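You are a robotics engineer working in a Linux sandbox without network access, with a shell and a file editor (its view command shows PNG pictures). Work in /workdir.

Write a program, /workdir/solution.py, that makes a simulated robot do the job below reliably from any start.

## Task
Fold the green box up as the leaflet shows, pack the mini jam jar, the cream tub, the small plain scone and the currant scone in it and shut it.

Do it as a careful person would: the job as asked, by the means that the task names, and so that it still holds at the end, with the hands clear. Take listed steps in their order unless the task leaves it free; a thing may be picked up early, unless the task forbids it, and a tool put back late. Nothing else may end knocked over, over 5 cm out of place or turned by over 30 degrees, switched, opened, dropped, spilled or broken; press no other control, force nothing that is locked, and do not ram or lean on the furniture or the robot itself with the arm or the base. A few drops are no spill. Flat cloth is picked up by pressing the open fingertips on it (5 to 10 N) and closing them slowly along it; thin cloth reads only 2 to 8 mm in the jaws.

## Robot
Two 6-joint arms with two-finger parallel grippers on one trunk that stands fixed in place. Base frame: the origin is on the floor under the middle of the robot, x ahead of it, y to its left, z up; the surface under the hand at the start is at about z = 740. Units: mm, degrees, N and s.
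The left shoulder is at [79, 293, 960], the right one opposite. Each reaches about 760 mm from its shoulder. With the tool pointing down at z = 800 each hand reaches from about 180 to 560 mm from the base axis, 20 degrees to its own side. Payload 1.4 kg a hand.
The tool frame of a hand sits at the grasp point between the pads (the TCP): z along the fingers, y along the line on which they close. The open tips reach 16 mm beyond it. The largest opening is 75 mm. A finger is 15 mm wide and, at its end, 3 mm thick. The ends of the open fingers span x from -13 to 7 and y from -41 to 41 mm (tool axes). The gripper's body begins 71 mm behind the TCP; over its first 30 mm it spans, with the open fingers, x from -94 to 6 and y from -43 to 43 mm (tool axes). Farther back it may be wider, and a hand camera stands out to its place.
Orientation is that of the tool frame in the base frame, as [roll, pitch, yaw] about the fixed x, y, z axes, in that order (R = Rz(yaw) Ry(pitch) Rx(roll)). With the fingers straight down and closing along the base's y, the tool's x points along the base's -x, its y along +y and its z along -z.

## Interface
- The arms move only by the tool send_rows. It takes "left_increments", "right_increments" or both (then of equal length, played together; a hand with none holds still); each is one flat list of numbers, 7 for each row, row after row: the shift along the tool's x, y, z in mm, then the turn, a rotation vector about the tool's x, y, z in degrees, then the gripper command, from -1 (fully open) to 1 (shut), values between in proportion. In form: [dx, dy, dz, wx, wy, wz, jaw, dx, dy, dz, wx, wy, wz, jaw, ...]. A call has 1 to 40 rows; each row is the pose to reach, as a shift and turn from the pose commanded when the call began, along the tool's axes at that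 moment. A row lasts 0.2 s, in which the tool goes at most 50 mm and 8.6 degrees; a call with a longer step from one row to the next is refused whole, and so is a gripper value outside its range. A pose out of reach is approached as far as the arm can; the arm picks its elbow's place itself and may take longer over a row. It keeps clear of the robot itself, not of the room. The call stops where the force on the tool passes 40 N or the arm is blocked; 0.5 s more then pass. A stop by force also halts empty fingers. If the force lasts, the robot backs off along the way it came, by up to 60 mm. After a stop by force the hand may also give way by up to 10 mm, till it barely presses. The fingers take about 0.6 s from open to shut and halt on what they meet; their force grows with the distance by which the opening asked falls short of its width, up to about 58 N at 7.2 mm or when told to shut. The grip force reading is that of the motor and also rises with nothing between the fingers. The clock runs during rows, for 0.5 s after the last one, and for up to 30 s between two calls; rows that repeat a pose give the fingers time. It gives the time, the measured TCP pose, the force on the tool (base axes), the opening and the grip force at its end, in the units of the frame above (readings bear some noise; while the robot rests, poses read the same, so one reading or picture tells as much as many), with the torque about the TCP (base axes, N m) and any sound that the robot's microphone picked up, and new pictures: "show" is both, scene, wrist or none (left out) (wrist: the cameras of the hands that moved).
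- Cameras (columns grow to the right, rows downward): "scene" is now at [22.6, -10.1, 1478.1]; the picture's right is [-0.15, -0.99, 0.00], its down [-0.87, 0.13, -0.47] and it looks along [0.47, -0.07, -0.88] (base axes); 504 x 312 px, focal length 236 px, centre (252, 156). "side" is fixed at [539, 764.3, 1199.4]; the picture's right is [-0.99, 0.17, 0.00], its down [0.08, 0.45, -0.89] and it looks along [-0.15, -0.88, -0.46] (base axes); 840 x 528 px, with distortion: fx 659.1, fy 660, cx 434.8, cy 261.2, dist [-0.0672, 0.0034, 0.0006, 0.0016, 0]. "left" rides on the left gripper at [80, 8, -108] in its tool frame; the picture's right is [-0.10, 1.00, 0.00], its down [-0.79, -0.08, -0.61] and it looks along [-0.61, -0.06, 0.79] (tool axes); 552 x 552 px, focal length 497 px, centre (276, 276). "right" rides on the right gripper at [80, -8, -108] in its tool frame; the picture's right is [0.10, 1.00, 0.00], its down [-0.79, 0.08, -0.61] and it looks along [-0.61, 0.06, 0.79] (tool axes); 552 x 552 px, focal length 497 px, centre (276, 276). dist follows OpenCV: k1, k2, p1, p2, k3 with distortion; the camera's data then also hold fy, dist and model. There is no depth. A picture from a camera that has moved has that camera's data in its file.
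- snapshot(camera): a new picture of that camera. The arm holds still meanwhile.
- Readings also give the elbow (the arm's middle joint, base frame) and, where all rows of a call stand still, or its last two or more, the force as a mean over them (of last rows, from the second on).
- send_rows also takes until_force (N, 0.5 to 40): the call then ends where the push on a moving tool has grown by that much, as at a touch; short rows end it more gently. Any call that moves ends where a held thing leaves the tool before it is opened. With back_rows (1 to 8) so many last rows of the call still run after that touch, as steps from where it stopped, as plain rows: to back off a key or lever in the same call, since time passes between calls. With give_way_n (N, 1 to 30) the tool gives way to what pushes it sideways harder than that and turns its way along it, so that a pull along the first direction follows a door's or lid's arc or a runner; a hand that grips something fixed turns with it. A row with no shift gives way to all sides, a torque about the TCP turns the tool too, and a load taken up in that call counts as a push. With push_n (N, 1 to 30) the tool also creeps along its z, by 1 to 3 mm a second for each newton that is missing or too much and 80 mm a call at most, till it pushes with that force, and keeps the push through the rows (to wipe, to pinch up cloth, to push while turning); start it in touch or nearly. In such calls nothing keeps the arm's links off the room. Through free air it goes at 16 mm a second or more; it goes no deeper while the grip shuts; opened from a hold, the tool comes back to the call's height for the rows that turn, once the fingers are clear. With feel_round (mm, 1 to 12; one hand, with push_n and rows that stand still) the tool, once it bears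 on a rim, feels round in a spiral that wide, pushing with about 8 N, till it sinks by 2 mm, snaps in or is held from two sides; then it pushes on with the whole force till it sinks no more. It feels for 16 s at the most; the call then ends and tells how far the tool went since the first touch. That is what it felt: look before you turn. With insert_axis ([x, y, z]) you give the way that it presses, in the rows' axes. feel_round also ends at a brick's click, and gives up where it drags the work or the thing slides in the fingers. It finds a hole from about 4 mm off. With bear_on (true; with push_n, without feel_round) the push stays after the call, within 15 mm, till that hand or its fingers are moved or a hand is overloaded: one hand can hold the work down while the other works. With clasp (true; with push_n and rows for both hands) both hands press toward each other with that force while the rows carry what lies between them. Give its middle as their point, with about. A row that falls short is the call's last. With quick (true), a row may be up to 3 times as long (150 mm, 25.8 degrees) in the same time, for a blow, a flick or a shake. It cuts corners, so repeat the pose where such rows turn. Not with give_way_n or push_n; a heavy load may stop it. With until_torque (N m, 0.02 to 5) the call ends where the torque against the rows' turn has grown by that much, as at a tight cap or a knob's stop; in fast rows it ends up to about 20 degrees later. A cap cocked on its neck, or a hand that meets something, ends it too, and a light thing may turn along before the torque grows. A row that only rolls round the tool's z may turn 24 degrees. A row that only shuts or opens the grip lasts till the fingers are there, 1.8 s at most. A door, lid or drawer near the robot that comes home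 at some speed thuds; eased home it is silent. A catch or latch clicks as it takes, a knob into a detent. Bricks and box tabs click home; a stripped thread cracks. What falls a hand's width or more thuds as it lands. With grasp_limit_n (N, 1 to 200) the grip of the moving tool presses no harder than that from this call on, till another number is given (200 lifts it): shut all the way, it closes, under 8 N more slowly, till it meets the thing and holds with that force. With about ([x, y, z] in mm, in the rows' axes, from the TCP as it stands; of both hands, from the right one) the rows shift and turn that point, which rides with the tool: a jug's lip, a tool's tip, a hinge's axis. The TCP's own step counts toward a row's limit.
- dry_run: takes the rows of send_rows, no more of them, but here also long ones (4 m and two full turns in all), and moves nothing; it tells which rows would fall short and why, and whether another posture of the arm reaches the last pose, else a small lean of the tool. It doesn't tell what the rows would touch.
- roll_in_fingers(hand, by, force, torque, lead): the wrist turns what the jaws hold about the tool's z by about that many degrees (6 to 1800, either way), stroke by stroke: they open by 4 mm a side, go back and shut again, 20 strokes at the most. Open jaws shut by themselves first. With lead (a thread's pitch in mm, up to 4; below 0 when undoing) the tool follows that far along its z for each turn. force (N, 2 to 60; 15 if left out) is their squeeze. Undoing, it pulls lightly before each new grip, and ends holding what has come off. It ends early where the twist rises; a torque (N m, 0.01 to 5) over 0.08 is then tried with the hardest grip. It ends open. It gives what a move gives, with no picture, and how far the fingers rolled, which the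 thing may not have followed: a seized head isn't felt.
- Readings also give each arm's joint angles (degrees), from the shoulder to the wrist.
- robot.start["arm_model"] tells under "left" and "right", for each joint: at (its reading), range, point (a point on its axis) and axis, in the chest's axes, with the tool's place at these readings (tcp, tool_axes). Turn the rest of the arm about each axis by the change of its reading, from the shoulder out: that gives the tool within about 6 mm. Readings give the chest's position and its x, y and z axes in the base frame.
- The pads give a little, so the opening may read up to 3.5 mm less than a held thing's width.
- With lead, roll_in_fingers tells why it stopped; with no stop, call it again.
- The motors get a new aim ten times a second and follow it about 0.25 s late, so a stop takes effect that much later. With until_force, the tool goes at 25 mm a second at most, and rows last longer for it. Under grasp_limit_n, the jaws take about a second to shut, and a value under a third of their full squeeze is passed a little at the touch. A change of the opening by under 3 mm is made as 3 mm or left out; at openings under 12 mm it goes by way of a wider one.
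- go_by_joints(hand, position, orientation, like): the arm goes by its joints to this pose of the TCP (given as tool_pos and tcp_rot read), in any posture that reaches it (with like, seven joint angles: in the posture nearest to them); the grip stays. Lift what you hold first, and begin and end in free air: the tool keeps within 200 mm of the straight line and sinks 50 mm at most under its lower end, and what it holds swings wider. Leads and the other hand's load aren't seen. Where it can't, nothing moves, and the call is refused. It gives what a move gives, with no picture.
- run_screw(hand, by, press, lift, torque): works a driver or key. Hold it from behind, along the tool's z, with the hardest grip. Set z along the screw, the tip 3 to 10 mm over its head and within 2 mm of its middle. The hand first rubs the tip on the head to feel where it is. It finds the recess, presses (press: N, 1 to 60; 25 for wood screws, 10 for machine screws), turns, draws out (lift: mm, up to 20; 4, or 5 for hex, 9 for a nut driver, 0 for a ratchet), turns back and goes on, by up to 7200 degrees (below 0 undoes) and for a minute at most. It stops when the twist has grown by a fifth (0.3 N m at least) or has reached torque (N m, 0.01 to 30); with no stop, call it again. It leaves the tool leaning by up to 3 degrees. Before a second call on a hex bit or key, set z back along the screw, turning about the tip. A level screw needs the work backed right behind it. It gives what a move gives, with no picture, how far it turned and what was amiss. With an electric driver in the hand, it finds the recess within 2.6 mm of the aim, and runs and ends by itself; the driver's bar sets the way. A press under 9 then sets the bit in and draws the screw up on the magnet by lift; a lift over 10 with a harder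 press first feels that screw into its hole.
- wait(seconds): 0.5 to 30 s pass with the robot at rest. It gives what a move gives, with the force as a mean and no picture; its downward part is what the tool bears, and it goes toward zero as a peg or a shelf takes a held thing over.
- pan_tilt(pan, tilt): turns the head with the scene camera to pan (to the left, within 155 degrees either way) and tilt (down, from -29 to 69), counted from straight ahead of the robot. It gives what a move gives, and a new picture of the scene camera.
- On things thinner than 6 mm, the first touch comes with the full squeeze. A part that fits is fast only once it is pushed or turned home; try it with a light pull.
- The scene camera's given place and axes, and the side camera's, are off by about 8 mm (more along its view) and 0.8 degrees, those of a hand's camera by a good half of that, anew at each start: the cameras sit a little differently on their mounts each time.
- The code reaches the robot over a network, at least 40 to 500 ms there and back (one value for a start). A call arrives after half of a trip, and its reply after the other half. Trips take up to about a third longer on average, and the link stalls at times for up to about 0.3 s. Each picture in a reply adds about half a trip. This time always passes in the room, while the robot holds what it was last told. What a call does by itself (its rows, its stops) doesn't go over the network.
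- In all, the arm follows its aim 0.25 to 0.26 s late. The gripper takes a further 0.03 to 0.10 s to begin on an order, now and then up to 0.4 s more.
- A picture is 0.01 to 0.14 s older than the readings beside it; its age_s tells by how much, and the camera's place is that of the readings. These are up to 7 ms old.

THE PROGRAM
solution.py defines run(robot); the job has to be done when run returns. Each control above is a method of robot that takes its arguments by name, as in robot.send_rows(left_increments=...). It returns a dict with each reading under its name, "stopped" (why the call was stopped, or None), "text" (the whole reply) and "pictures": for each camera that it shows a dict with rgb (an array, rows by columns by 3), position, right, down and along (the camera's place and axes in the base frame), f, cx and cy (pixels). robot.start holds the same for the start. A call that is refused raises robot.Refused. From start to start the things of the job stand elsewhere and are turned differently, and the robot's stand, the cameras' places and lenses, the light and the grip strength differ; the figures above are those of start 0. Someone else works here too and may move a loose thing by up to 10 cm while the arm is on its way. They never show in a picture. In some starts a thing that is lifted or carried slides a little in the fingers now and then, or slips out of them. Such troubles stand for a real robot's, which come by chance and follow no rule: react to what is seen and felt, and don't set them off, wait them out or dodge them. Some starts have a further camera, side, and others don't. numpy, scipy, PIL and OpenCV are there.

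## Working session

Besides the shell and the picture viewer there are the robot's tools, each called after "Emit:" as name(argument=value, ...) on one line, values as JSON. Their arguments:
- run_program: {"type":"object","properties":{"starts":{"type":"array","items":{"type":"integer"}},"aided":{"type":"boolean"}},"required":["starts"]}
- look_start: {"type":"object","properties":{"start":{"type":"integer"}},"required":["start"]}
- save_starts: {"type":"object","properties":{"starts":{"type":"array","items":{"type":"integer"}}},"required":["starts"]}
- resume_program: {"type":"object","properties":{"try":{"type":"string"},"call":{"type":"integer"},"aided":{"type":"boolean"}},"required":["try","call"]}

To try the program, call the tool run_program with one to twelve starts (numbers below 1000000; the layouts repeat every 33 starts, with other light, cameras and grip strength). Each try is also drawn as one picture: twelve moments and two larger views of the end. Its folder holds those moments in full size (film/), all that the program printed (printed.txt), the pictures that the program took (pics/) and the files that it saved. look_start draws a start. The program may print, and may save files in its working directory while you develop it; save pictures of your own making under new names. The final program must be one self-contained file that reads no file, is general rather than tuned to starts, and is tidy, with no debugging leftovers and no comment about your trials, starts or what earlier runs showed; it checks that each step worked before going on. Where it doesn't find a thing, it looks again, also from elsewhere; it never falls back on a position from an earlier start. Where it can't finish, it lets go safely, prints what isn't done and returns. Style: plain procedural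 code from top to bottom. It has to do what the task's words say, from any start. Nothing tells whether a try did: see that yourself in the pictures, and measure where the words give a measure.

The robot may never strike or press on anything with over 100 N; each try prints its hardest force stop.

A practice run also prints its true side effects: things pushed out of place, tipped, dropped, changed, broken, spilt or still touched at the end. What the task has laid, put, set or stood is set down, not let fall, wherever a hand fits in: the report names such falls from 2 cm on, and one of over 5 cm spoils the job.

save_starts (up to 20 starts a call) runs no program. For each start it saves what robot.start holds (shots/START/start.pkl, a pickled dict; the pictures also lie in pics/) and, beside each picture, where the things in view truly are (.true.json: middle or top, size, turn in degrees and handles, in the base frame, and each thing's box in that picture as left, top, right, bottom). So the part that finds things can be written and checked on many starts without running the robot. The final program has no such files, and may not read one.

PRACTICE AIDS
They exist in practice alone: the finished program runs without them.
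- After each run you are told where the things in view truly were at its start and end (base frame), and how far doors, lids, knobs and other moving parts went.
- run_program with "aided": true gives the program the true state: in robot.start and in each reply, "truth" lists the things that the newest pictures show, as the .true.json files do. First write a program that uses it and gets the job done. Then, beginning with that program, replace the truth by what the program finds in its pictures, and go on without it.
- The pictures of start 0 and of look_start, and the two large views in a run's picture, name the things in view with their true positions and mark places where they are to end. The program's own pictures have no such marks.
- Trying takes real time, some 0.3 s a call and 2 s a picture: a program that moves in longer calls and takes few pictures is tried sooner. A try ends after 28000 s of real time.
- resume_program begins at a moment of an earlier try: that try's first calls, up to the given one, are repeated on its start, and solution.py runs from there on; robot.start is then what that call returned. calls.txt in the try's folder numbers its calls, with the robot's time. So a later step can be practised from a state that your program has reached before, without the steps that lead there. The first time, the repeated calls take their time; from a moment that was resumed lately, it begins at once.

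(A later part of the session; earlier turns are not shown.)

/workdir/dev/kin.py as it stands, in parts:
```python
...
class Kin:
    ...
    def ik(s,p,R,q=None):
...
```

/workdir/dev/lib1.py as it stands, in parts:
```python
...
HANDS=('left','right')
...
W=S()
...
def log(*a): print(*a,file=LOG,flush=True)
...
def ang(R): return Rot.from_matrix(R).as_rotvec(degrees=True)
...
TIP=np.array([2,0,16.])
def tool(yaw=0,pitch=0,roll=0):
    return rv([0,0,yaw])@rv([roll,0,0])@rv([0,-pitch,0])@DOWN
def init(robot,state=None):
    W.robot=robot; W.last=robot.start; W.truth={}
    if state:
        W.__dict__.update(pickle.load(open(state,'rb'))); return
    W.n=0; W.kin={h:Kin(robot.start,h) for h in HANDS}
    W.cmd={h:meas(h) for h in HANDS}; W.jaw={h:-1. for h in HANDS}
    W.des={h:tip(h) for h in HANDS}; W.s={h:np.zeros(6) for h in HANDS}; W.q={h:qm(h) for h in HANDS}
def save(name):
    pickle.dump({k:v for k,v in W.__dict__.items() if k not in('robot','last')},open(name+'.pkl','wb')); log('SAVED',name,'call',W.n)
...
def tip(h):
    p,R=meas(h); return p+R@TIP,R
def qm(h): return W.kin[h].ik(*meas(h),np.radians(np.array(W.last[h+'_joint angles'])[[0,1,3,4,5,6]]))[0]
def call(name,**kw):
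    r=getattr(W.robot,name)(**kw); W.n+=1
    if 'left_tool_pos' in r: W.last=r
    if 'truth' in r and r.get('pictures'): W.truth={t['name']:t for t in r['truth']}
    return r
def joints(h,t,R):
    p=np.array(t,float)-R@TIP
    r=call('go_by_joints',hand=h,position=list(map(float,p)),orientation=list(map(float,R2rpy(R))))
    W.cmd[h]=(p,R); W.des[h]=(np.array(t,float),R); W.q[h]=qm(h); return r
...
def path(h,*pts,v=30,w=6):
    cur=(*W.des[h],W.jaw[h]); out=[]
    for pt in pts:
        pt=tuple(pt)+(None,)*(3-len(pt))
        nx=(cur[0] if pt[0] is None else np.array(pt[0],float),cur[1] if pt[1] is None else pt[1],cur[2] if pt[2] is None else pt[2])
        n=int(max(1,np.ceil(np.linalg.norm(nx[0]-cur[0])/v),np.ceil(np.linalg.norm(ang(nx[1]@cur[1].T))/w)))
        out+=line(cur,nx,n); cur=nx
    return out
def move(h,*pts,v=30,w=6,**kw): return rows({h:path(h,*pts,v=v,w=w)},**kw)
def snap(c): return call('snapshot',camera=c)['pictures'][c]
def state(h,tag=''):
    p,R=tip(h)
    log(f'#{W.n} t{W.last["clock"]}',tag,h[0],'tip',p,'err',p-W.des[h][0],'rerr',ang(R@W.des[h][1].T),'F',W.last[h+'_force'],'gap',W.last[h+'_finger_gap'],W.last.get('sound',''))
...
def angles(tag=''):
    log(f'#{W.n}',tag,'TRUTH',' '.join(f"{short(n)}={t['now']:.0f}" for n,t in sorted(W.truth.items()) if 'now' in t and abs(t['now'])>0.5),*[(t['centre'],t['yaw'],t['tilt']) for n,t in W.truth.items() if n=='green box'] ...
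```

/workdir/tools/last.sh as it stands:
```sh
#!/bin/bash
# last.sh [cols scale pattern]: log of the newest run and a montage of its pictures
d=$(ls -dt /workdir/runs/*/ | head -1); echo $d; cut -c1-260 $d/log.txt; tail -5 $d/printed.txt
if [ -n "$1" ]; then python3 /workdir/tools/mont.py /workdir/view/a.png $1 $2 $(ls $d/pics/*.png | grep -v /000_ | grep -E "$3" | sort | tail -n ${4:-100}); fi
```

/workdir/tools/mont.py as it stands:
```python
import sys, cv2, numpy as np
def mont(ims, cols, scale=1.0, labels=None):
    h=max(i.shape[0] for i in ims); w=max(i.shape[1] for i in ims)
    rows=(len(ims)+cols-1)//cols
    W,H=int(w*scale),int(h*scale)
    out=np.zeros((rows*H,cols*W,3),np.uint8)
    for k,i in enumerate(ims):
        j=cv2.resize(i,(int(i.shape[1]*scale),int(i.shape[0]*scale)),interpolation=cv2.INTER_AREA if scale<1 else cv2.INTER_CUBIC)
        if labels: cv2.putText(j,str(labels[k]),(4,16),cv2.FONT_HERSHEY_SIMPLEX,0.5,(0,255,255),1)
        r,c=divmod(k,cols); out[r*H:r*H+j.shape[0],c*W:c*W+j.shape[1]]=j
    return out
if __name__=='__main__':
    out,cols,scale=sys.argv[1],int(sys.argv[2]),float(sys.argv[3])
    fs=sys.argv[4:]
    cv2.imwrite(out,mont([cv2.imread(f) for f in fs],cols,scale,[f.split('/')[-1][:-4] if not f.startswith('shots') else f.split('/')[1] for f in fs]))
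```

View /workdir/view/a.png

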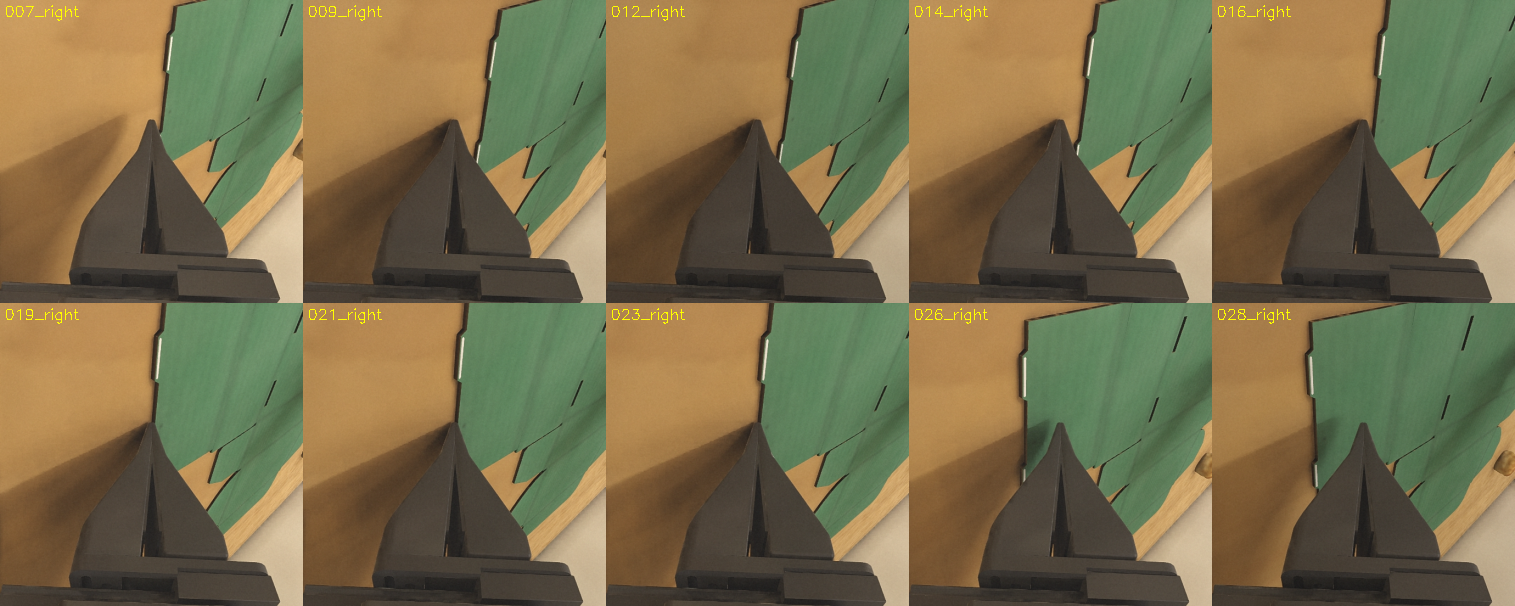

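```bash
cd /workdir; python3 - <<'E'
s=open('dev/lib1.py').read()
s=s.replace("W.n=0; W.kin","W.pt={h:TIP.copy() for h in HANDS}; W.n=0; W.kin").replace("R@TIP","R@W.pt[h]")
s+='''
def point(h,pt):
    t,R=W.des[h]; W.des[h]=(t+R@(np.array(pt,float)-W.pt[h]),R); W.pt[h]=np.array(pt,float)
def gap2jaw(g): return 1-2*g/75.
def touch(h,z0=730,step=3):
    "go down till the tip stays behind; returns z of the surface"
    t,R=W.des[h]
    move(h,([t[0],t[1],z0],),v=6); z=tip(h)[0][2]; log('touch',h,z); return z
'''
open('dev/lib1.py','w').write(s)
E
cat > solution.py <<'E'
import sys; sys.path.insert(0,'/workdir/dev')
from lib1 import *
def run(robot):
    init(robot)
    joints('right',[388,-310,850],tool(0,0,20))
    joints('left',[388,20,850],tool(-60))
    move('left',([388,20,770],None,1),(None,))
    move('left',([388,20,715],),v=8); state('left')
    point('right',[2,-20,16])
    move('right',([388,-297,760],None,gap2jaw(40)),(None,)); state('right'); snap('right')
    z=touch('right',737)
    move('right',([388,-297,z-1],),v=4); state('right'); snap('right')
    save('a')
    for y in (-290,-280,-270):
        move('right',([388,y,z-1],),v=4); state('right',y); snap('right'); angles()
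    for y,dz in ((-270,5),(-268,12),(-264,22),(-255,35),(-240,45),(-220,50)):
        move('right',([388,y,z+dz],),v=4); state('right',y); snap('right'); angles()
    snap('side'); angles()
E
```

```text
(no output)
```

Emit:
run_program(starts=[2], aided=true)

```text
start 2: the program ran to its end; ended at 33 s after 28 calls; force stops 0; side effects: tea box is still touched; picture: runs/010_start2/film.png
truly, at the start (base frame, mm): green box middle [388.0, -44.0, 742.0], turned -90.0 degrees; mini jam jar middle [568.0, -282.0, 761.0], turned -25.0 degrees; green box inside top [392.0, -44.0, 743.0], turned -90.0 degrees; cream tub middle [515.0, -431.0, 757.0], turned -10.0 degrees; small plain scone middle [658.0, 192.0, 758.0], turned 87.0 degrees; currant scone middle [363.0, 282.0, 758.0], turned 44.0 degrees; green box right front ear middle [295.0, -171.0, 742.0], turned to -0.0 degrees (shut 90.0, open 0.0); green box left front ear middle [295.0, 84.0, 742.0], turned to -0.0 degrees (shut 90.0, open 0.0); green box right outer wall middle [389.0, -180.0, 742.0], turned to 0.0 degrees (shut 90.0, open 0.0); green box right wall top middle [389.0, -216.0, 742.0], turned to -0.0 degrees (shut 90.0, open 0.0); green box right inner wall middle [389.0, -252.0, 742.0], turned to -0.0 degrees (shut 90.0, open 0.0); green box front wall middle [294.0, -44.0, 742.0], turned to -0.0 degrees (shut 90.0, open 0.0); green box left outer wall middle [388.0, 93.0, 742.0], turned to 0.0 degrees (shut 90.0, open 0.0); green box right back ear middle [482.0, -171.0, 742.0], turned to -0.0 degrees (shut 90.0, open 0.0); green box left wall top middle [388.0, 129.0, 742.0], turned to -0.0 degrees (shut 90.0, open 0.0); green box left inner wall middle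 [388.0, 165.0, 742.0], turned to -0.0 degrees (shut 90.0, open 0.0)
truly, at the end (base frame, mm): green box middle [389.0, -43.0, 741.0], turned -90.0 degrees; mini jam jar middle [568.0, -282.0, 761.0], turned -25.0 degrees; green box inside top [393.0, -43.0, 743.0], turned -90.0 degrees; cream tub middle [515.0, -431.0, 757.0], turned -10.0 degrees; small plain scone middle [658.0, 192.0, 758.0], turned 87.0 degrees; currant scone middle [363.0, 282.0, 758.0], turned 44.0 degrees; green box right wall top middle [389.0, -216.0, 742.0], turned to -0.5 degrees (shut 90.0, open 0.0); green box right outer wall middle [389.0, -179.0, 742.0], turned to 0.5 degrees (shut 90.0, open 0.0); green box right inner wall middle [389.0, -252.0, 742.0], turned to -0.5 degrees (shut 90.0, open 0.0); green box left outer wall middle [389.0, 94.0, 742.0], turned to 0.2 degrees (shut 90.0, open 0.0); green box back wall middle [483.0, -43.0, 742.0], turned to 0.0 degrees (shut 90.0, open 0.0); green box front wall middle [294.0, -43.0, 742.0], turned to 0.1 degrees (shut 90.0, open 0.0); green box left back ear middle [482.0, 85.0, 742.0], turned to 0.0 degrees (shut 90.0, open 0.0); green box right back ear middle [482.0, -170.0, 742.0], turned to 0.0 degrees (shut 90.0, open 0.0); green box left front ear middle [295.0, 84.0, 742.0], turned to 0.0 degrees (shut 90.0, open 0.0); green box left wall top middle [388.0, 130.0, 742.0], turned to -0.0 degrees (shut 90.0, open 0.0)
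truly, parts that move: green box right front ear turns from 90 (shut) to 0 (open) degrees: -0 at the start, -0 to -0 on the way, -0 at the end; green box left front ear turns from 90 (shut) to 0 (open) degrees: -0 at the start, -0 to -0 on the way, 0 at the end; green box right outer wall turns from 90 (shut) to 0 (open) degrees: 0 at the start, 0 to 4.3 on the way, 0.5 at the end; green box right wall top turns from 90 (shut) to 0 (open) degrees: -0 at the start, -0.5 to 10.5 on the way, -0.5 at the end; green box right inner wall turns from 90 (shut) to 0 (open) degrees: -0 at the start, -0.5 to 10.1 on the way, -0.5 at the end; green box front wall turns from 90 (shut) to 0 (open) degrees: -0 at the start, -0 to 0.1 on the way, 0.1 at the end; green box left outer wall turns from 90 (shut) to 0 (open) degrees: 0 at the start, 0 to 0.2 on the way, 0.2 at the end; green box right back ear turns from 90 (shut) to 0 (open) degrees: -0 at the start, -0 to -0 on the way, 0 at the end
```

```bash
cd /workdir; tools/last.sh 5 0.55 right 10
```

```text
/workdir/runs/010_start2/
#4 t6.7  l tip [388.9  19.4 742.1] err [ 0.9 -0.6 27.1] rerr [-0.1 -0.2 -0.2] F [-0.7, 0.8, 12.4] gap 0.0 
#5 t8.4  r tip [ 387.3 -297.7  761.4] err [-0.7 -0.7  1.4] rerr [ 0.   0.1 -0.1] F [-0.2, -1.4, 0.9] gap 40.0 
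touch right 740.7549133974895
#8 t11.8  r tip [ 387.8 -297.1  741.2] err [-0.2 -0.1  1.4] rerr [-0.1  0.1 -0.1] F [3.1, -1.2, -0.4] gap 40.0 
SAVED a call 9
#10 t13.7 -290 r tip [ 388.4 -293.3  740.7] err [ 0.4 -3.3  1. ] rerr [-0.4  0.1 -0.1] F [3.1, -3.0, 1.0] gap 40.1 
#11  TRUTH  ([388.0, -44.0, 741.0], -90.0, 0)
#12 t15.8 -280 r tip [ 388.8 -281.9  741. ] err [ 0.8 -1.9  1.2] rerr [-0.6  0.1  0.3] F [3.9, -1.0, -0.5] gap 40.1 
#13  TRUTH  ([388.0, -44.0, 741.0], -90.0, 0)
#14 t17.9 -270 r tip [ 389.1 -281.4  740.6] err [  1.1 -11.4   0.8] rerr [-1.5  0.1 -0.3] F [2.2, -4.6, 2.4] gap 40.1 
#15  TRUTH  ([388.0, -44.0, 741.0], -90.0, 0)
#16 t19.9 -270 r tip [ 388.3 -281.2  743. ] err [  0.3 -11.2  -2.8] rerr [-1.8  0.2 -0.1] F [-0.7, -4.3, -2.3] gap 40.1 
#17  TRUTH rOutWal=1 ([388.0, -44.0, 741.0], -90.0, 0)
#18 t21.8 -268 r tip [ 388.7 -280.8  749.3] err [  0.7 -12.8  -3.4] rerr [-2.   0.1  0.1] F [-1.4, -3.6, -1.1] gap 40.3 
#19  TRUTH rInnWal=1 rOutWal=2 rWalTop=1 ([388.0, -44.0, 741.0], -90.0, 0)
#20 t23.9 -264 r tip [ 388.7 -279.2  760.2] err [  0.7 -15.2  -2.5] rerr [-2.5 -0.   0.1] F [-0.2, -4.7, -2.3] gap 40.3 
#21  TRUTH rInnWal=4 rOutWal=4 rWalTop=4 ([388.0, -44.0, 741.0], -90.0, 0)
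#22 t26.2 -255 r tip [ 388.9 -274.3  774.4] err [  0.9 -19.3  -1.4] rerr [-3.5 -0.   0.2] F [-0.2, -6.4, -0.2] gap 40.3 
#23  TRUTH rInnWal=10 rOutWal=4 rWalTop=10 ([388.0, -43.0, 741.0], -90.0, 0)
#24 t28.7 -240 r tip [ 388.1 -242.8  784.1] err [ 0.1 -2.8 -1.6] rerr [-0.4  0.4  0. ] F [-0.6, -1.1, -1.9] gap 40.0 
#25  TRUTH  ([389.0, -43.0, 741.0], -90.0, 0)
#26 t31.4 -220 r tip [ 390.1 -220.3  790.8] err [ 2.1 -0.3  0. ] rerr [-0.3  0.1 -0.2] F [-0.4, -1.0, -1.9] gap 40.0 
#27  TRUTH  ([389.0, -43.0, 741.0], -90.0, 0)
#28  TRUTH  ([389.0, -43.0, 741.0], -90.0, 0)
```

View /workdir/view/a.png

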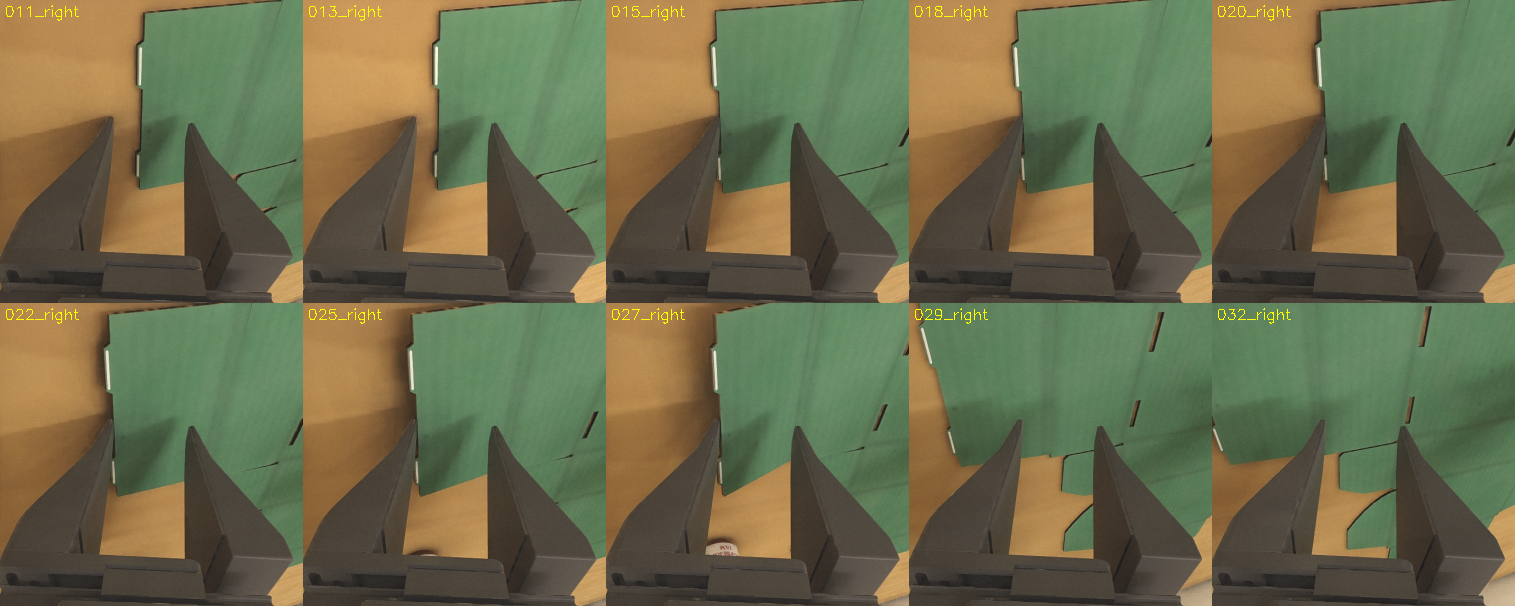

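```bash
cd /workdir; cat > solution.py <<'E'
import sys; sys.path.insert(0,'/workdir/dev')
from lib1 import *
def run(robot):
    init(robot,'/workdir/runs/010_start2/a.pkl')
    z=740.7
    for roll,pre in ((20,12),(35,12),(50,12),(5,12)):
        log('=== roll',roll)
        move('right',([388,-297,800],),v=10)
        move('right',([388,-297,760],tool(0,0,roll)))
        z=touch('right',737)
        move('right',([388,-297,z-1],),([388,-281+pre,z-1],),v=4); state('right'); 
        y0=tip('right')[0][1]
        for dz in (12,24,34,42,50,58):
            y=y0+100-np.sqrt(100**2-dz**2)
            move('right',([388,y+pre,z+dz],),v=4); state('right',dz); snap('right'); angles()
        move('right',([388,y+pre+25,z+dz],),v=4); state('right',dz); snap('right'); angles()
E
```

```text
(no output)
```

Emit:
resume_program(try="010_start2", call=9, aided=true)

```text
start 2: the program ran to its end; ended at 110 s after 72 calls; force stops 0; side effects: tea box is still touched; picture: runs/011_start2/film.png
truly, at the start (base frame, mm): green box middle [388.0, -44.0, 742.0], turned -90.0 degrees; mini jam jar middle [568.0, -282.0, 761.0], turned -25.0 degrees; green box inside top [392.0, -44.0, 743.0], turned -90.0 degrees; cream tub middle [515.0, -431.0, 757.0], turned -10.0 degrees; small plain scone middle [658.0, 192.0, 758.0], turned 87.0 degrees; currant scone middle [363.0, 282.0, 758.0], turned 44.0 degrees; green box right front ear middle [295.0, -171.0, 742.0], turned to -0.0 degrees (shut 90.0, open 0.0); green box left front ear middle [295.0, 84.0, 742.0], turned to -0.0 degrees (shut 90.0, open 0.0); green box right outer wall middle [389.0, -180.0, 742.0], turned to 0.0 degrees (shut 90.0, open 0.0); green box right wall top middle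 [389.0, -216.0, 742.0], turned to -0.0 degrees (shut 90.0, open 0.0); green box right inner wall middle [389.0, -252.0, 742.0], turned to -0.0 degrees (shut 90.0, open 0.0); green box front wall middle [294.0, -44.0, 742.0], turned to -0.0 degrees (shut 90.0, open 0.0); green box left outer wall middle [388.0, 93.0, 742.0], turned to 0.0 degrees (shut 90.0, open 0.0); green box right back ear middle [482.0, -171.0, 742.0], turned to -0.0 degrees (shut 90.0, open 0.0); green box left wall top middle [388.0, 129.0, 742.0], turned to -0.0 degrees (shut 90.0, open 0.0); green box left inner wall middle [388.0, 165.0, 742.0], turned to -0.0 degrees (shut 90.0, open 0.0)
truly, at the end (base frame, mm): green box middle [389.0, -43.0, 741.0], turned -90.0 degrees; mini jam jar middle [568.0, -282.0, 761.0], turned -25.0 degrees; green box inside top [393.0, -43.0, 743.0], turned -90.0 degrees; cream tub middle [515.0, -431.0, 757.0], turned -10.0 degrees; small plain scone middle [658.0, 192.0, 758.0], turned 87.0 degrees; currant scone middle [363.0, 282.0, 758.0], turned 44.0 degrees; green box right wall top middle [389.0, -216.0, 742.0], turned to 0.1 degrees (shut 90.0, open 0.0); green box right outer wall middle [389.0, -180.0, 742.0], turned to 0.4 degrees (shut 90.0, open 0.0); green box right inner wall middle [389.0, -252.0, 743.0], turned to 0.2 degrees (shut 90.0, open 0.0); green box left outer wall middle [389.0, 93.0, 742.0], turned to 0.0 degrees (shut 90.0, open 0.0); green box back wall middle [483.0, -43.0, 741.0], turned to 0.0 degrees (shut 90.0, open 0.0); green box front wall middle [294.0, -43.0, 742.0], turned to 0.0 degrees (shut 90.0, open 0.0); green box left back ear middle [482.0, 84.0, 741.0], turned to 0.0 degrees (shut 90.0, open 0.0); green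 box left front ear middle [295.0, 84.0, 742.0], turned to 0.0 degrees (shut 90.0, open 0.0); green box left wall top middle [389.0, 130.0, 742.0], turned to -0.0 degrees (shut 90.0, open 0.0); green box right front ear middle [296.0, -171.0, 742.0], turned to 0.0 degrees (shut 90.0, open 0.0)
truly, parts that move: green box right front ear turns from 90 (shut) to 0 (open) degrees: -0 at the start, -0 to -0 on the way, 0 at the end; green box left front ear turns from 90 (shut) to 0 (open) degrees: -0 at the start, -0 to -0 on the way, 0 at the end; green box right outer wall turns from 90 (shut) to 0 (open) degrees: 0 at the start, 0 to 9.6 on the way, 0.4 at the end; green box right wall top turns from 90 (shut) to 0 (open) degrees: -0 at the start, -0.3 to 8.3 on the way, 0.1 at the end; green box right inner wall turns from 90 (shut) to 0 (open) degrees: -0 at the start, -0.2 to 7.7 on the way, 0.2 at the end; green box front wall turns from 90 (shut) to 0 (open) degrees: -0 at the start, -0 to -0 on the way, 0 at the end; green box left outer wall turns from 90 (shut) to 0 (open) degrees: 0 at the start, 0 to 0.1 on the way, 0 at the end; green box right back ear turns from 90 (shut) to 0 (open) degrees: -0 at the start, -0 to -0 on the way, 0 at the end
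```

```bash
cd /workdir; tools/last.sh 7 0.4 right 28 | sed 's/rerr.*F/F/; s/gap.*//; s/(\[3.*//' | paste - - 
```

```text
/workdir/runs/011_start2/	=== roll 20
touch right 740.735286992308	#13 t20.3  r tip [ 390.1 -280.9  740.7] err [  2.1 -11.9   0.9] F [3.2, -5.8, 0.0] 
#14 t22.0 12 r tip [ 389.8 -280.7  751.2] err [  1.8 -12.4  -1.6] F [2.3, -3.3, -2.7] 	#15  TRUTH rInnWal=1 rOutWal=3 rWalTop=2 
#16 t24.2 24 r tip [ 389.7 -278.9  762.2] err [  1.7 -12.9  -2.6] F [-1.0, -4.3, -1.3] 	#17  TRUTH rInnWal=4 rOutWal=5 rWalTop=4 
#18 t26.4 34 r tip [ 389.8 -276.2  773. ] err [  1.8 -13.3  -1.7] F [-0.2, -4.8, -1.4] 	#19  TRUTH rInnWal=7 rOutWal=6 rWalTop=8 
#20 t28.4 42 r tip [ 389.2 -263.9  781.8] err [ 1.2 -4.2 -0.9] F [-0.3, 0.1, -1.3] 	#21  TRUTH  
#22 t30.5 50 r tip [ 388.4 -257.5  789.6] err [ 0.4 -1.9 -1.1] F [0.6, -0.5, -2.3] 	#23  TRUTH  
#24 t32.6 58 r tip [ 389.  -252.1  797.5] err [ 1.  -1.7 -1.2] F [-1.2, -0.3, -2.1] 	#25  TRUTH  
#26 t35.5 58 r tip [ 388.4 -226.2  798.6] err [ 0.4 -0.8 -0.1] F [2.1, -0.5, -0.5] 	#27  TRUTH  
=== roll 35	touch right 742.1212886367033
#31 t44.6  r tip [ 390.6 -279.5  741.9] err [  2.6 -10.5   0.8] F [2.9, -5.3, 1.6] 	#32 t46.3 12 r tip [ 389.6 -267.6  753. ] err [ 1.6 -0.8 -1.1] F [3.3, 0.0, -1.7] 
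#33  TRUTH  	#34 t48.5 24 r tip [ 389.1 -265.4  765.4] err [ 1.1 -0.8 -0.8] F [1.8, -0.7, -2.4] 
#35  TRUTH  	#36 t50.6 34 r tip [ 388.4 -263.3  774.6] err [ 0.4 -1.8 -1.6] F [-0.3, -0.5, -1.4] 
#37  TRUTH  	#38 t52.8 42 r tip [ 389.3 -259.5  783.3] err [ 1.3 -1.3 -0.9] F [2.5, -1.0, -2.6] 
#39  TRUTH  	#40 t54.8 50 r tip [ 389.1 -255.2  791.2] err [ 1.1 -1.1 -0.9] F [-0.8, -0.4, -2.1] 
#41  TRUTH  	#42 t57.0 58 r tip [ 388.1 -250.8  799.4] err [ 0.1 -1.8 -0.7] F [-1.1, 0.0, -2.2] 
#43  TRUTH  	#44 t59.9 58 r tip [ 387.3 -224.4  799.2] err [-0.7 -0.4 -1. ] F [1.8, -1.3, -1.6] 
#45  TRUTH  	=== roll 50
touch right 744.4760542430486	#49 t68.9  r tip [ 391.1 -278.5  744.8] err [ 3.1 -9.5  1.3] F [3.4, -7.3, 0.3] 
#50 t70.6 12 r tip [ 385.3 -266.3  753. ] err [-2.7 -0.5 -3.5] F [2.0, -1.2, -1.8] 	#51  TRUTH  
#52 t73.0 24 r tip [ 386.4 -263.7  765.6] err [-1.6 -0.1 -2.9] F [2.3, -2.6, -2.4] 	#53  TRUTH  
#54 t75.1 34 r tip [ 387.1 -260.9  776.8] err [-0.9 -0.4 -1.7] F [3.4, -2.5, -1.6] 	#55  TRUTH  
#56 t77.2 42 r tip [ 386.9 -257.1  784.5] err [-1.1  0.2 -2. ] F [2.1, -1.5, -1.4] 	#57  TRUTH  
#58 t79.2 50 r tip [ 387.7 -253.6  792.6] err [-0.3 -0.5 -1.9] F [3.2, -1.5, -0.9] 	#59  TRUTH  
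#60 t81.3 58 r tip [ 386.8 -247.6  800.7] err [-1.2  0.4 -1.8] F [3.1, -1.5, -2.3] 	#61  TRUTH  
#62 t84.3 58 r tip [ 387.1 -223.7  801. ] err [-0.9 -0.7 -1.5] F [2.7, -0.6, -0.6] 	#63  TRUTH  
=== roll 5	touch right 739.7501367981981
#67 t94.2  r tip [ 388.1 -282.9  740.7] err [  0.1 -13.9   1.9] F [-3.9, -3.9, 1.5] 	#68 t95.9 12 r tip [ 387.9 -282.6  750.4] err [ -0.1 -12.4  -1.4] F [-1.0, -1.6, -2.8] 
#69  TRUTH rInnWal=1 rOutWal=3 rWalTop=1 	#70 t98.2 24 r tip [ 388.1 -280.7  763.2] err [  0.1 -12.7  -0.5] F [-0.9, -2.7, -2.1] 
#71  TRUTH rInnWal=3 rOutWal=6 rWalTop=4 	#72 t100.3 34 r tip [ 387.8 -277.7  773.9] err [ -0.2 -12.8   0.2] F [-0.6, -4.3, -2.5] 
#73  TRUTH rInnWal=6 rOutWal=8 rWalTop=6 	#74 t102.4 42 r tip [ 387.9 -275.3  781.8] err [ -0.1 -13.6   0. ] F [0.2, -3.6, -2.5] 
#75  TRUTH rInnWal=8 rOutWal=10 rWalTop=8 	#76 t104.4 50 r tip [ 387.6 -262.4  789.3] err [-0.4 -4.9 -0.5] F [0.2, -0.8, -0.7] 
#77  TRUTH  	#78 t106.7 58 r tip [ 389.  -256.1  796.8] err [ 1.  -3.7 -0.9] F [-0.4, -0.4, -1.6] 
#79  TRUTH  	#80 t109.6 58 r tip [ 386.2 -230.1  797.8] err [-1.8 -2.7  0. ] F [-2.6, -1.5, 0.0] 
#81  TRUTH  	
```

View /workdir/view/a.png

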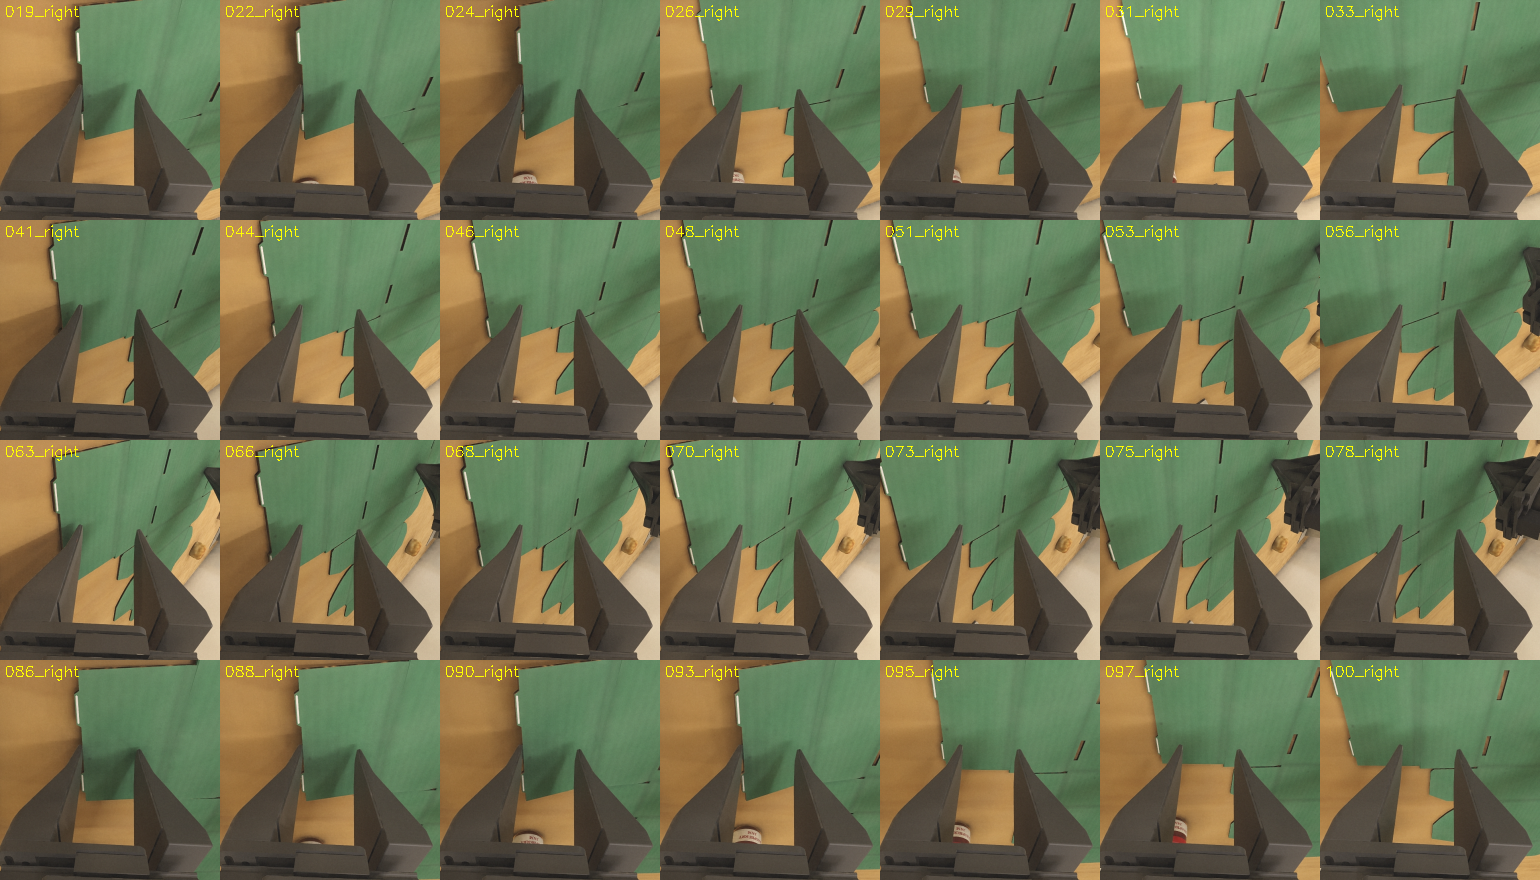

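```bash
cd /workdir
cat > solution.py <<'E'
import sys; sys.path.insert(0,'/workdir/dev')
from lib1 import *
def run(robot):
    init(robot,'/workdir/runs/010_start2/a.pkl')
    X=303; hy=-44-99.6
    move('right',([388,-297,800],),([X,-215,800],tool(0,0,10)),([X,-215,760],),v=20)
    for top in (20,30,40,50):
        log('=== top',top)
        move('right',([X,-212,790],tool(0,0,10)),([X,-212,760],))
        z=touch('right',737)
        pre=10
        move('right',([X,-212,z-1],),([X,-198+pre,z-1],),v=4); state('right'); snap('right'); angles()
        L=55.4-pre
        pts=[([X,hy-L*np.cos(np.radians(a)),z+L*np.sin(np.radians(a))],tool(0,0,10-a)) for a in np.arange(4,top+1,2)]
        move('right',*pts); state('right'); snap('right'); angles()
        a=np.radians(top); t=W.des['right'][0]
        move('right',(t+25*np.array([0,-np.cos(a),np.sin(a)]),),v=5); snap('right'); angles()
    call('wait',seconds=10); snap('right'); angles()
E
```

```text
(no output)
```

Emit:
resume_program(try="010_start2", call=9, aided=true)

```text
start 2: the program ran to its end; ended at 82 s after 35 calls; force stops 0; side effects: tea box is still touched; picture: runs/012_start2/film.png
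truly, at the start (base frame, mm): green box middle [388.0, -44.0, 742.0], turned -90.0 degrees; mini jam jar middle [568.0, -282.0, 761.0], turned -25.0 degrees; green box inside top [392.0, -44.0, 743.0], turned -90.0 degrees; cream tub middle [515.0, -431.0, 757.0], turned -10.0 degrees; small plain scone middle [658.0, 192.0, 758.0], turned 87.0 degrees; currant scone middle [363.0, 282.0, 758.0], turned 44.0 degrees; green box right front ear middle [295.0, -171.0, 742.0], turned to -0.0 degrees (shut 90.0, open 0.0); green box left front ear middle [295.0, 84.0, 742.0], turned to -0.0 degrees (shut 90.0, open 0.0); green box right outer wall middle [389.0, -180.0, 742.0], turned to 0.0 degrees (shut 90.0, open 0.0); green box right wall top middle [389.0, -216.0, 742.0], turned to -0.0 degrees (shut 90.0, open 0.0); green box right inner wall middle [389.0, -252.0, 742.0], turned to -0.0 degrees (shut 90.0, open 0.0); green box front wall middle [294.0, -44.0, 742.0], turned to -0.0 degrees (shut 90.0, open 0.0); green box left outer wall middle [388.0, 93.0, 742.0], turned to 0.0 degrees (shut 90.0, open 0.0); green box right back ear middle [482.0, -171.0, 742.0], turned to -0.0 degrees (shut 90.0, open 0.0); green box left wall top middle [388.0, 129.0, 742.0], turned to -0.0 degrees (shut 90.0, open 0.0); green box left inner wall middle [388.0, 165.0, 742.0], turned to -0.0 degrees (shut 90.0, open 0.0)
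truly, at the end (base frame, mm): green box middle [388.0, -43.0, 741.0], turned -90.0 degrees; mini jam jar middle [568.0, -282.0, 761.0], turned -25.0 degrees; green box inside top [392.0, -43.0, 743.0], turned -90.0 degrees; cream tub middle [515.0, -431.0, 757.0], turned -10.0 degrees; small plain scone middle [658.0, 192.0, 758.0], turned 87.0 degrees; currant scone middle [363.0, 282.0, 758.0], turned 44.0 degrees; green box right front ear middle [295.0, -170.0, 745.0], turned to 6.4 degrees (shut 90.0, open 0.0); green box left outer wall middle [389.0, 93.0, 742.0], turned to 0.0 degrees (shut 90.0, open 0.0); green box right outer wall middle [388.0, -180.0, 742.0], turned to 0.0 degrees (shut 90.0, open 0.0); green box right wall top middle [388.0, -216.0, 742.0], turned to -0.0 degrees (shut 90.0, open 0.0); green box back wall middle [483.0, -43.0, 741.0], turned to 0.0 degrees (shut 90.0, open 0.0); green box front wall middle [294.0, -43.0, 741.0], turned to 0.0 degrees (shut 90.0, open 0.0); green box right inner wall middle [388.0, -252.0, 742.0], turned to -0.0 degrees (shut 90.0, open 0.0); green box left back ear middle [482.0, 84.0, 742.0], turned to 0.0 degrees (shut 90.0, open 0.0); green box left front ear middle [296.0, 84.0, 742.0], turned to 0.0 degrees (shut 90.0, open 0.0); green box left wall top middle [389.0, 130.0, 742.0], turned to -0.0 degrees (shut 90.0, open 0.0)
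truly, parts that move: green box right front ear turns from 90 (shut) to 0 (open) degrees: -0 at the start, -0 to 20.6 on the way, 6.4 at the end; green box left front ear turns from 90 (shut) to 0 (open) degrees: -0 at the start, -0 to -0 on the way, 0 at the end; green box right outer wall turns from 90 (shut) to 0 (open) degrees: 0 at the start, 0 to 0 on the way, 0 at the end; green box right wall top turns from 90 (shut) to 0 (open) degrees: -0 at the start, -0 to -0 on the way, -0 at the end; green box right inner wall turns from 90 (shut) to 0 (open) degrees: -0 at the start, -0 to -0 on the way, -0 at the end; green box front wall turns from 90 (shut) to 0 (open) degrees: -0 at the start, -0 to -0 on the way, 0 at the end; green box left outer wall turns from 90 (shut) to 0 (open) degrees: 0 at the start, 0 to 0.1 on the way, 0 at the end; green box right back ear turns from 90 (shut) to 0 (open) degrees: -0 at the start, -0 to -0 on the way, -0 at the end
```

```bash
cd /workdir; tools/last.sh 6 0.45 right 28 | sed 's/gap.*//; s/(\[3.*//' 
```

```text
/workdir/runs/012_start2/
=== top 20
touch right 739.1660548198935
#13 t21.2  r tip [ 301.8 -201.9  739.5] err [ -1.2 -13.9   1.4] rerr [-3.1  0.5  0.1] F [-3.9, -6.1, 3.7] 
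#14  TRUTH  
#15 t24.6  r tip [ 301.7 -201.8  758. ] err [ -1.3 -15.5   3.3] rerr [-3.1  0.1  0. ] F [-1.7, -5.7, 0.2] 
#16  TRUTH rFroEar=16 
#18  TRUTH rFroEar=1 
=== top 30
touch right 739.3256080417441
#21 t33.6  r tip [ 301.8 -202.   739.5] err [ -1.2 -14.    1.2] rerr [-3.6  0.4  0.2] F [-3.6, -5.2, 3.0] 
#22  TRUTH rFroEar=1 
SHORT head pan, tilt: [-6.8, 50.0]
#23 t37.3  r tip [ 302.1 -201.6  758.5] err [ -0.9 -18.7  -3.5] rerr [7.1 0.5 0.2] F [-3.3, -5.3, 1.0] 
#24  TRUTH rFroEar=17 
#26  TRUTH rFroEar=3 
=== top 40
touch right 739.335286992308
#29 t46.7  r tip [ 302.8 -214.5  739.4] err [ -0.2 -26.5   1.1] rerr [ 3.8  0.8 -0.6] F [-0.3, -10.5, 17.4] 
#30  TRUTH rFroEar=3 
SHORT head pan, tilt: [-6.8, 50.0]
#31 t51.4  r tip [ 300.9 -201.1  758.7] err [ -2.1 -22.7  -9.9] rerr [16.9  0.4  0.2] F [-2.2, -5.4, 1.2] 
#32  TRUTH rFroEar=20 
#34  TRUTH rFroEar=5 
=== top 50
touch right 737.6484744638874
#37 t61.1  r tip [ 302.8 -217.1  739.8] err [ -0.2 -29.1   3.1] rerr [13.1  2.  -3.5] F [-1.1, -19.5, 30.4] 
#38  TRUTH rFroEar=5 
SHORT head pan, tilt: [-6.8, 50.0]
#39 t66.8  r tip [ 301.2 -200.8  758.4] err [ -1.8 -28.  -14. ] rerr [27.3  0.8  0.6] F [-1.9, -5.5, 2.9] 
#40  TRUTH rFroEar=21 
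#42  TRUTH rFroEar=6 
#44  TRUTH rFroEar=6 
```

View /workdir/view/a.png

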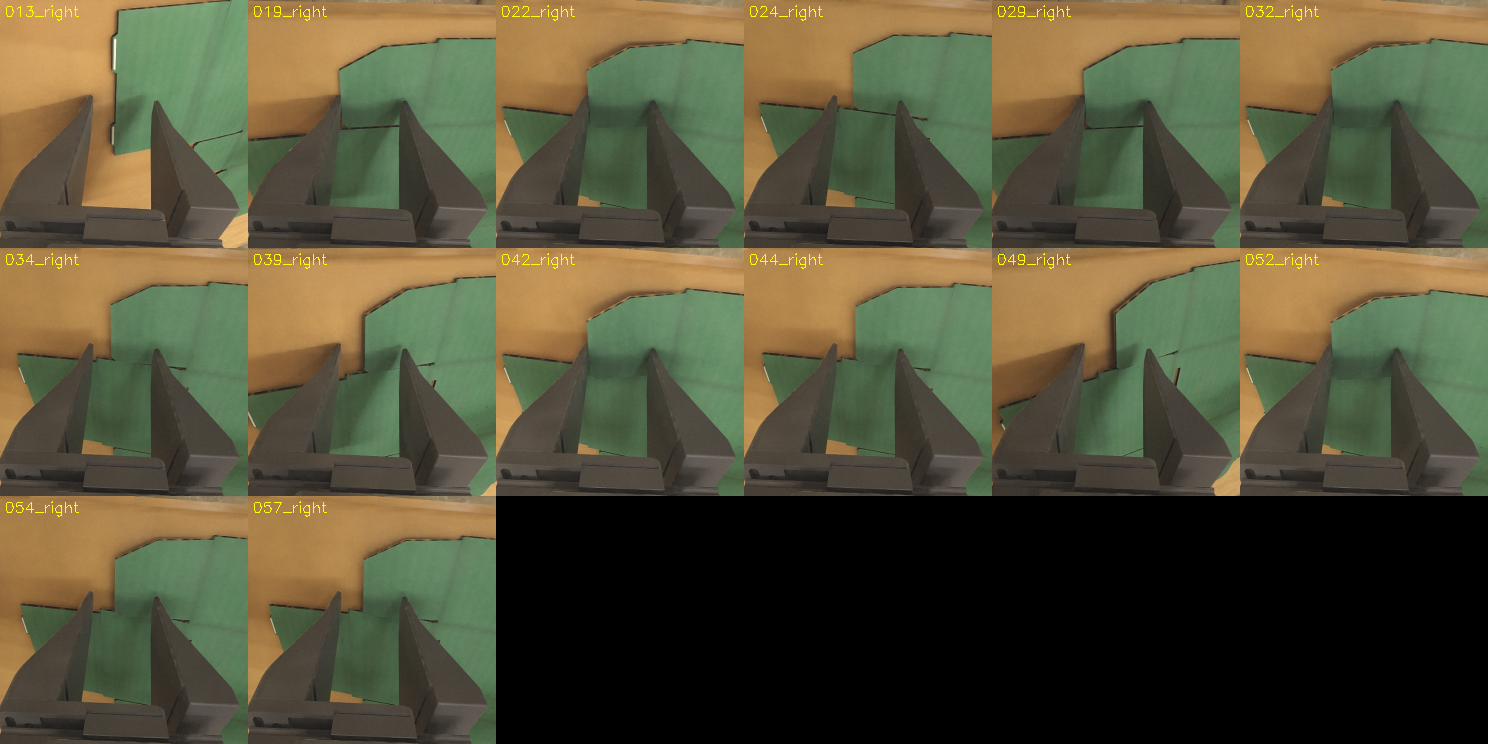

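```bash
cd /workdir
cat > solution.py <<'E'
import sys; sys.path.insert(0,'/workdir/dev')
from lib1 import *
def run(robot):
    init(robot)
    rng=np.random.default_rng(1); D=[]; first=True
    joints('right',[330,-330,870],tool(0))
    for a in range(8):
        joints('left',[400,60,830] if a%2 else [350,30,830],tool([-60,0,-90,-30,0,45,-90,-120][a],[0,0,0,20,0,0,30,0][a],[0,0,0,0,-30,0,0,0][a]))
        move('left',(None,None,1))
        for k in range(14):
            R=tool(rng.uniform(-40,120),rng.uniform(-10,30),rng.uniform(-15,35)); t=np.array([rng.uniform(260,500),-330,rng.uniform(790,880)])
            q,e,m=W.kin['right'].ik(t-R@TIP,R)
            if e>1 or m.min()<5: continue
            pts=[(t,R)]+[(t+[0,10*i,0],R) for i in range(1,40)]
            p0,R0=W.cmd['right']
            inc=[float(x) for p,R_ in pts for x in (*(R0.T@(p-R_@TIP-p0)),*ang(R0.T@R_),-1)]
            try: r=robot.dry_run(right_increments=inc)
            except robot.Refused as e: log(e); continue
            if first: log(r); first=False
            D.append((qm('left'),t,R,r['text']))
    pickle.dump((D,robot.start['arm_model']),open('d.pkl','wb'))
E
```

```text
(no output)
```

Emit:
run_program(starts=[20])

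```text
start 20: the program ran to its end; ended at 28 s after 106 calls; force stops 0; side effects: none; picture: runs/013_start20/film.png
truly, at the start (base frame, mm): green box middle [299.0, 128.0, 741.0], turned -89.0 degrees; mini jam jar middle [521.0, -304.0, 761.0], turned 155.0 degrees; green box inside top [303.0, 128.0, 743.0], turned -89.0 degrees; cream tub middle [485.0, -123.0, 757.0], turned -170.0 degrees; small plain scone middle [552.0, 321.0, 758.0], turned -25.0 degrees; currant scone middle [481.0, 414.0, 758.0], turned 76.0 degrees; striped candy cane middle [299.0, 484.0, 786.0], turned -90.0 degrees; gingerbread fence middle [299.0, 568.0, 770.0], turned -90.0 degrees; red door biscuit middle [299.0, 651.0, 777.0], turned -90.0 degrees; flat-topped fir biscuit middle [349.0, 618.0, 785.0], turned -90.0 degrees; pointed fir biscuit middle [349.0, 522.0, 791.0], turned -90.0 degrees; gingerbread side wall middle [399.0, 601.0, 784.0], turned -90.0 degrees; gingerbread chimney middle [399.0, 487.0, 784.0], turned -90.0 degrees; gingerbread roof panel middle [449.0, 570.0, 798.0], turned -90.0 degrees; slotted biscuit stand middle [399.0, 570.0, 751.0], turned -90.0 degrees; doorway gable middle [499.0, 570.0, 815.0], turned -90.0 degrees
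truly, at the end (base frame, mm): green box middle [299.0, 128.0, 741.0], turned -89.0 degrees; mini jam jar middle [521.0, -304.0, 761.0], turned 155.0 degrees; green box inside top [303.0, 128.0, 743.0], turned -89.0 degrees; cream tub middle [485.0, -123.0, 757.0], turned -170.0 degrees; small plain scone middle [552.0, 321.0, 758.0], turned -25.0 degrees; currant scone middle [481.0, 414.0, 758.0], turned 76.0 degrees; green box right back ear middle [395.0, 3.0, 741.0], turned to 0.0 degrees (shut 90.0, open 0.0); green box back wall middle [394.0, 130.0, 741.0], turned to -0.0 degrees (shut 90.0, open 0.0); green box right lid wing middle [490.0, 16.0, 741.0], turned to 0.0 degrees (shut 90.0, open 0.0); green box lid middle [486.0, 133.0, 741.0], turned to -0.0 degrees (shut 90.0, open 0.0); green box right outer wall middle [302.0, -9.0, 741.0], turned to 0.0 degrees (shut 90.0, open 0.0); green box right wall top middle [303.0, -45.0, 741.0], turned to 0.0 degrees (shut 90.0, open 0.0); green box right inner wall middle [304.0, -81.0, 741.0], turned to 0.0 degrees (shut 90.0, open 0.0); green box tuck flap middle [576.0, 135.0, 741.0], turned to -0.0 degrees (shut 90.0, open 0.0); green box left back ear middle [389.0, 258.0, 741.0], turned to 0.0 degrees (shut 90.0, open 0.0); green box right front ear middle [209.0, -2.0, 741.0], turned to -0.0 degrees (shut 90.0, open 0.0)
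truly, parts that move: green box right back ear turns from 90 (shut) to 0 (open) degrees: 0 at the start, 0 to 0 on the way, 0 at the end; green box right outer wall turns from 90 (shut) to 0 (open) degrees: 0 at the start, 0 to 0 on the way, 0 at the end; green box right wall top turns from 90 (shut) to 0 (open) degrees: 0 at the start, 0 to 0 on the way, 0 at the end; green box back wall turns from 90 (shut) to 0 (open) degrees: -0 at the start, -0 to -0 on the way, -0 at the end; green box right inner wall turns from 90 (shut) to 0 (open) degrees: 0 at the start, 0 to 0 on the way, 0 at the end; green box right lid wing turns from 90 (shut) to 0 (open) degrees: 0 at the start, 0 to 0 on the way, 0 at the end; green box right front ear turns from 90 (shut) to 0 (open) degrees: -0 at the start, -0 to -0 on the way, -0 at the end; green box lid turns from 90 (shut) to 0 (open) degrees: -0 at the start, -0 to -0 on the way, -0 at the end
```

```bash
cd /workdir; d=$(ls -dt runs/*/ | head -1); cut -c1-1500 $d/log.txt | head -5; python3 - <<E
import pickle
D,m=pickle.load(open('$d/d.pkl','rb'))
print(len(D))
for d in D[1:4]: print(d[3][:500])
E
```

```text
{'stopped': None, 'text': 'right hand would fall short: row 24, 25, 26, 27, 28, 29, 30, 31, 32, 33, 34, 35, 36, 37, 38, 39, 40 (row 24: the arm would meet the other arm; short by 11.0 mm and 0.0 degrees; no clear posture reaches the last pose from here)', 'right hand would fall short': 'row 24, 25, 26, 27, 28, 29, 30, 31, 32, 33, 34, 35, 36, 37, 38, 39, 40 (row 24: the arm would meet the other arm; short by 11.0 mm and 0.0 degrees; no clear posture reaches the last pose from here)', 'pictures': {}}
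89
right hand would fall short: row 23, 24, 25, 26, 27, 28, 29, 30, 31, 32, 33, 34, 35, 36, 37, 38, 39, 40 (row 23: the arm would meet the other arm; short by 13.0 mm and 0.0 degrees; no clear posture reaches the last pose from here)
right hand would fall short: row 22, 23, 24, 25, 26, 27, 28, 29, 30, 31, 32, 33, 34, 35, 36, 37, 38, 39, 40 (row 22: the arm would meet the other arm; short by 12.0 mm and 0.0 degrees; no clear posture reaches the last pose from here)
right hand would fall short: row 18, 19, 20, 21, 22, 23, 24, 25, 26, 27, 28, 29, 30, 31, 32, 33, 34, 35, 36, 37, 38, 39, 40 (row 18: the arm would meet the other arm; short by 12.0 mm and 0.0 degrees; no clear posture reaches the last pose from here; it does with the tool turned by [16.0, -25.0, -3.0] degrees about the base axes)
```

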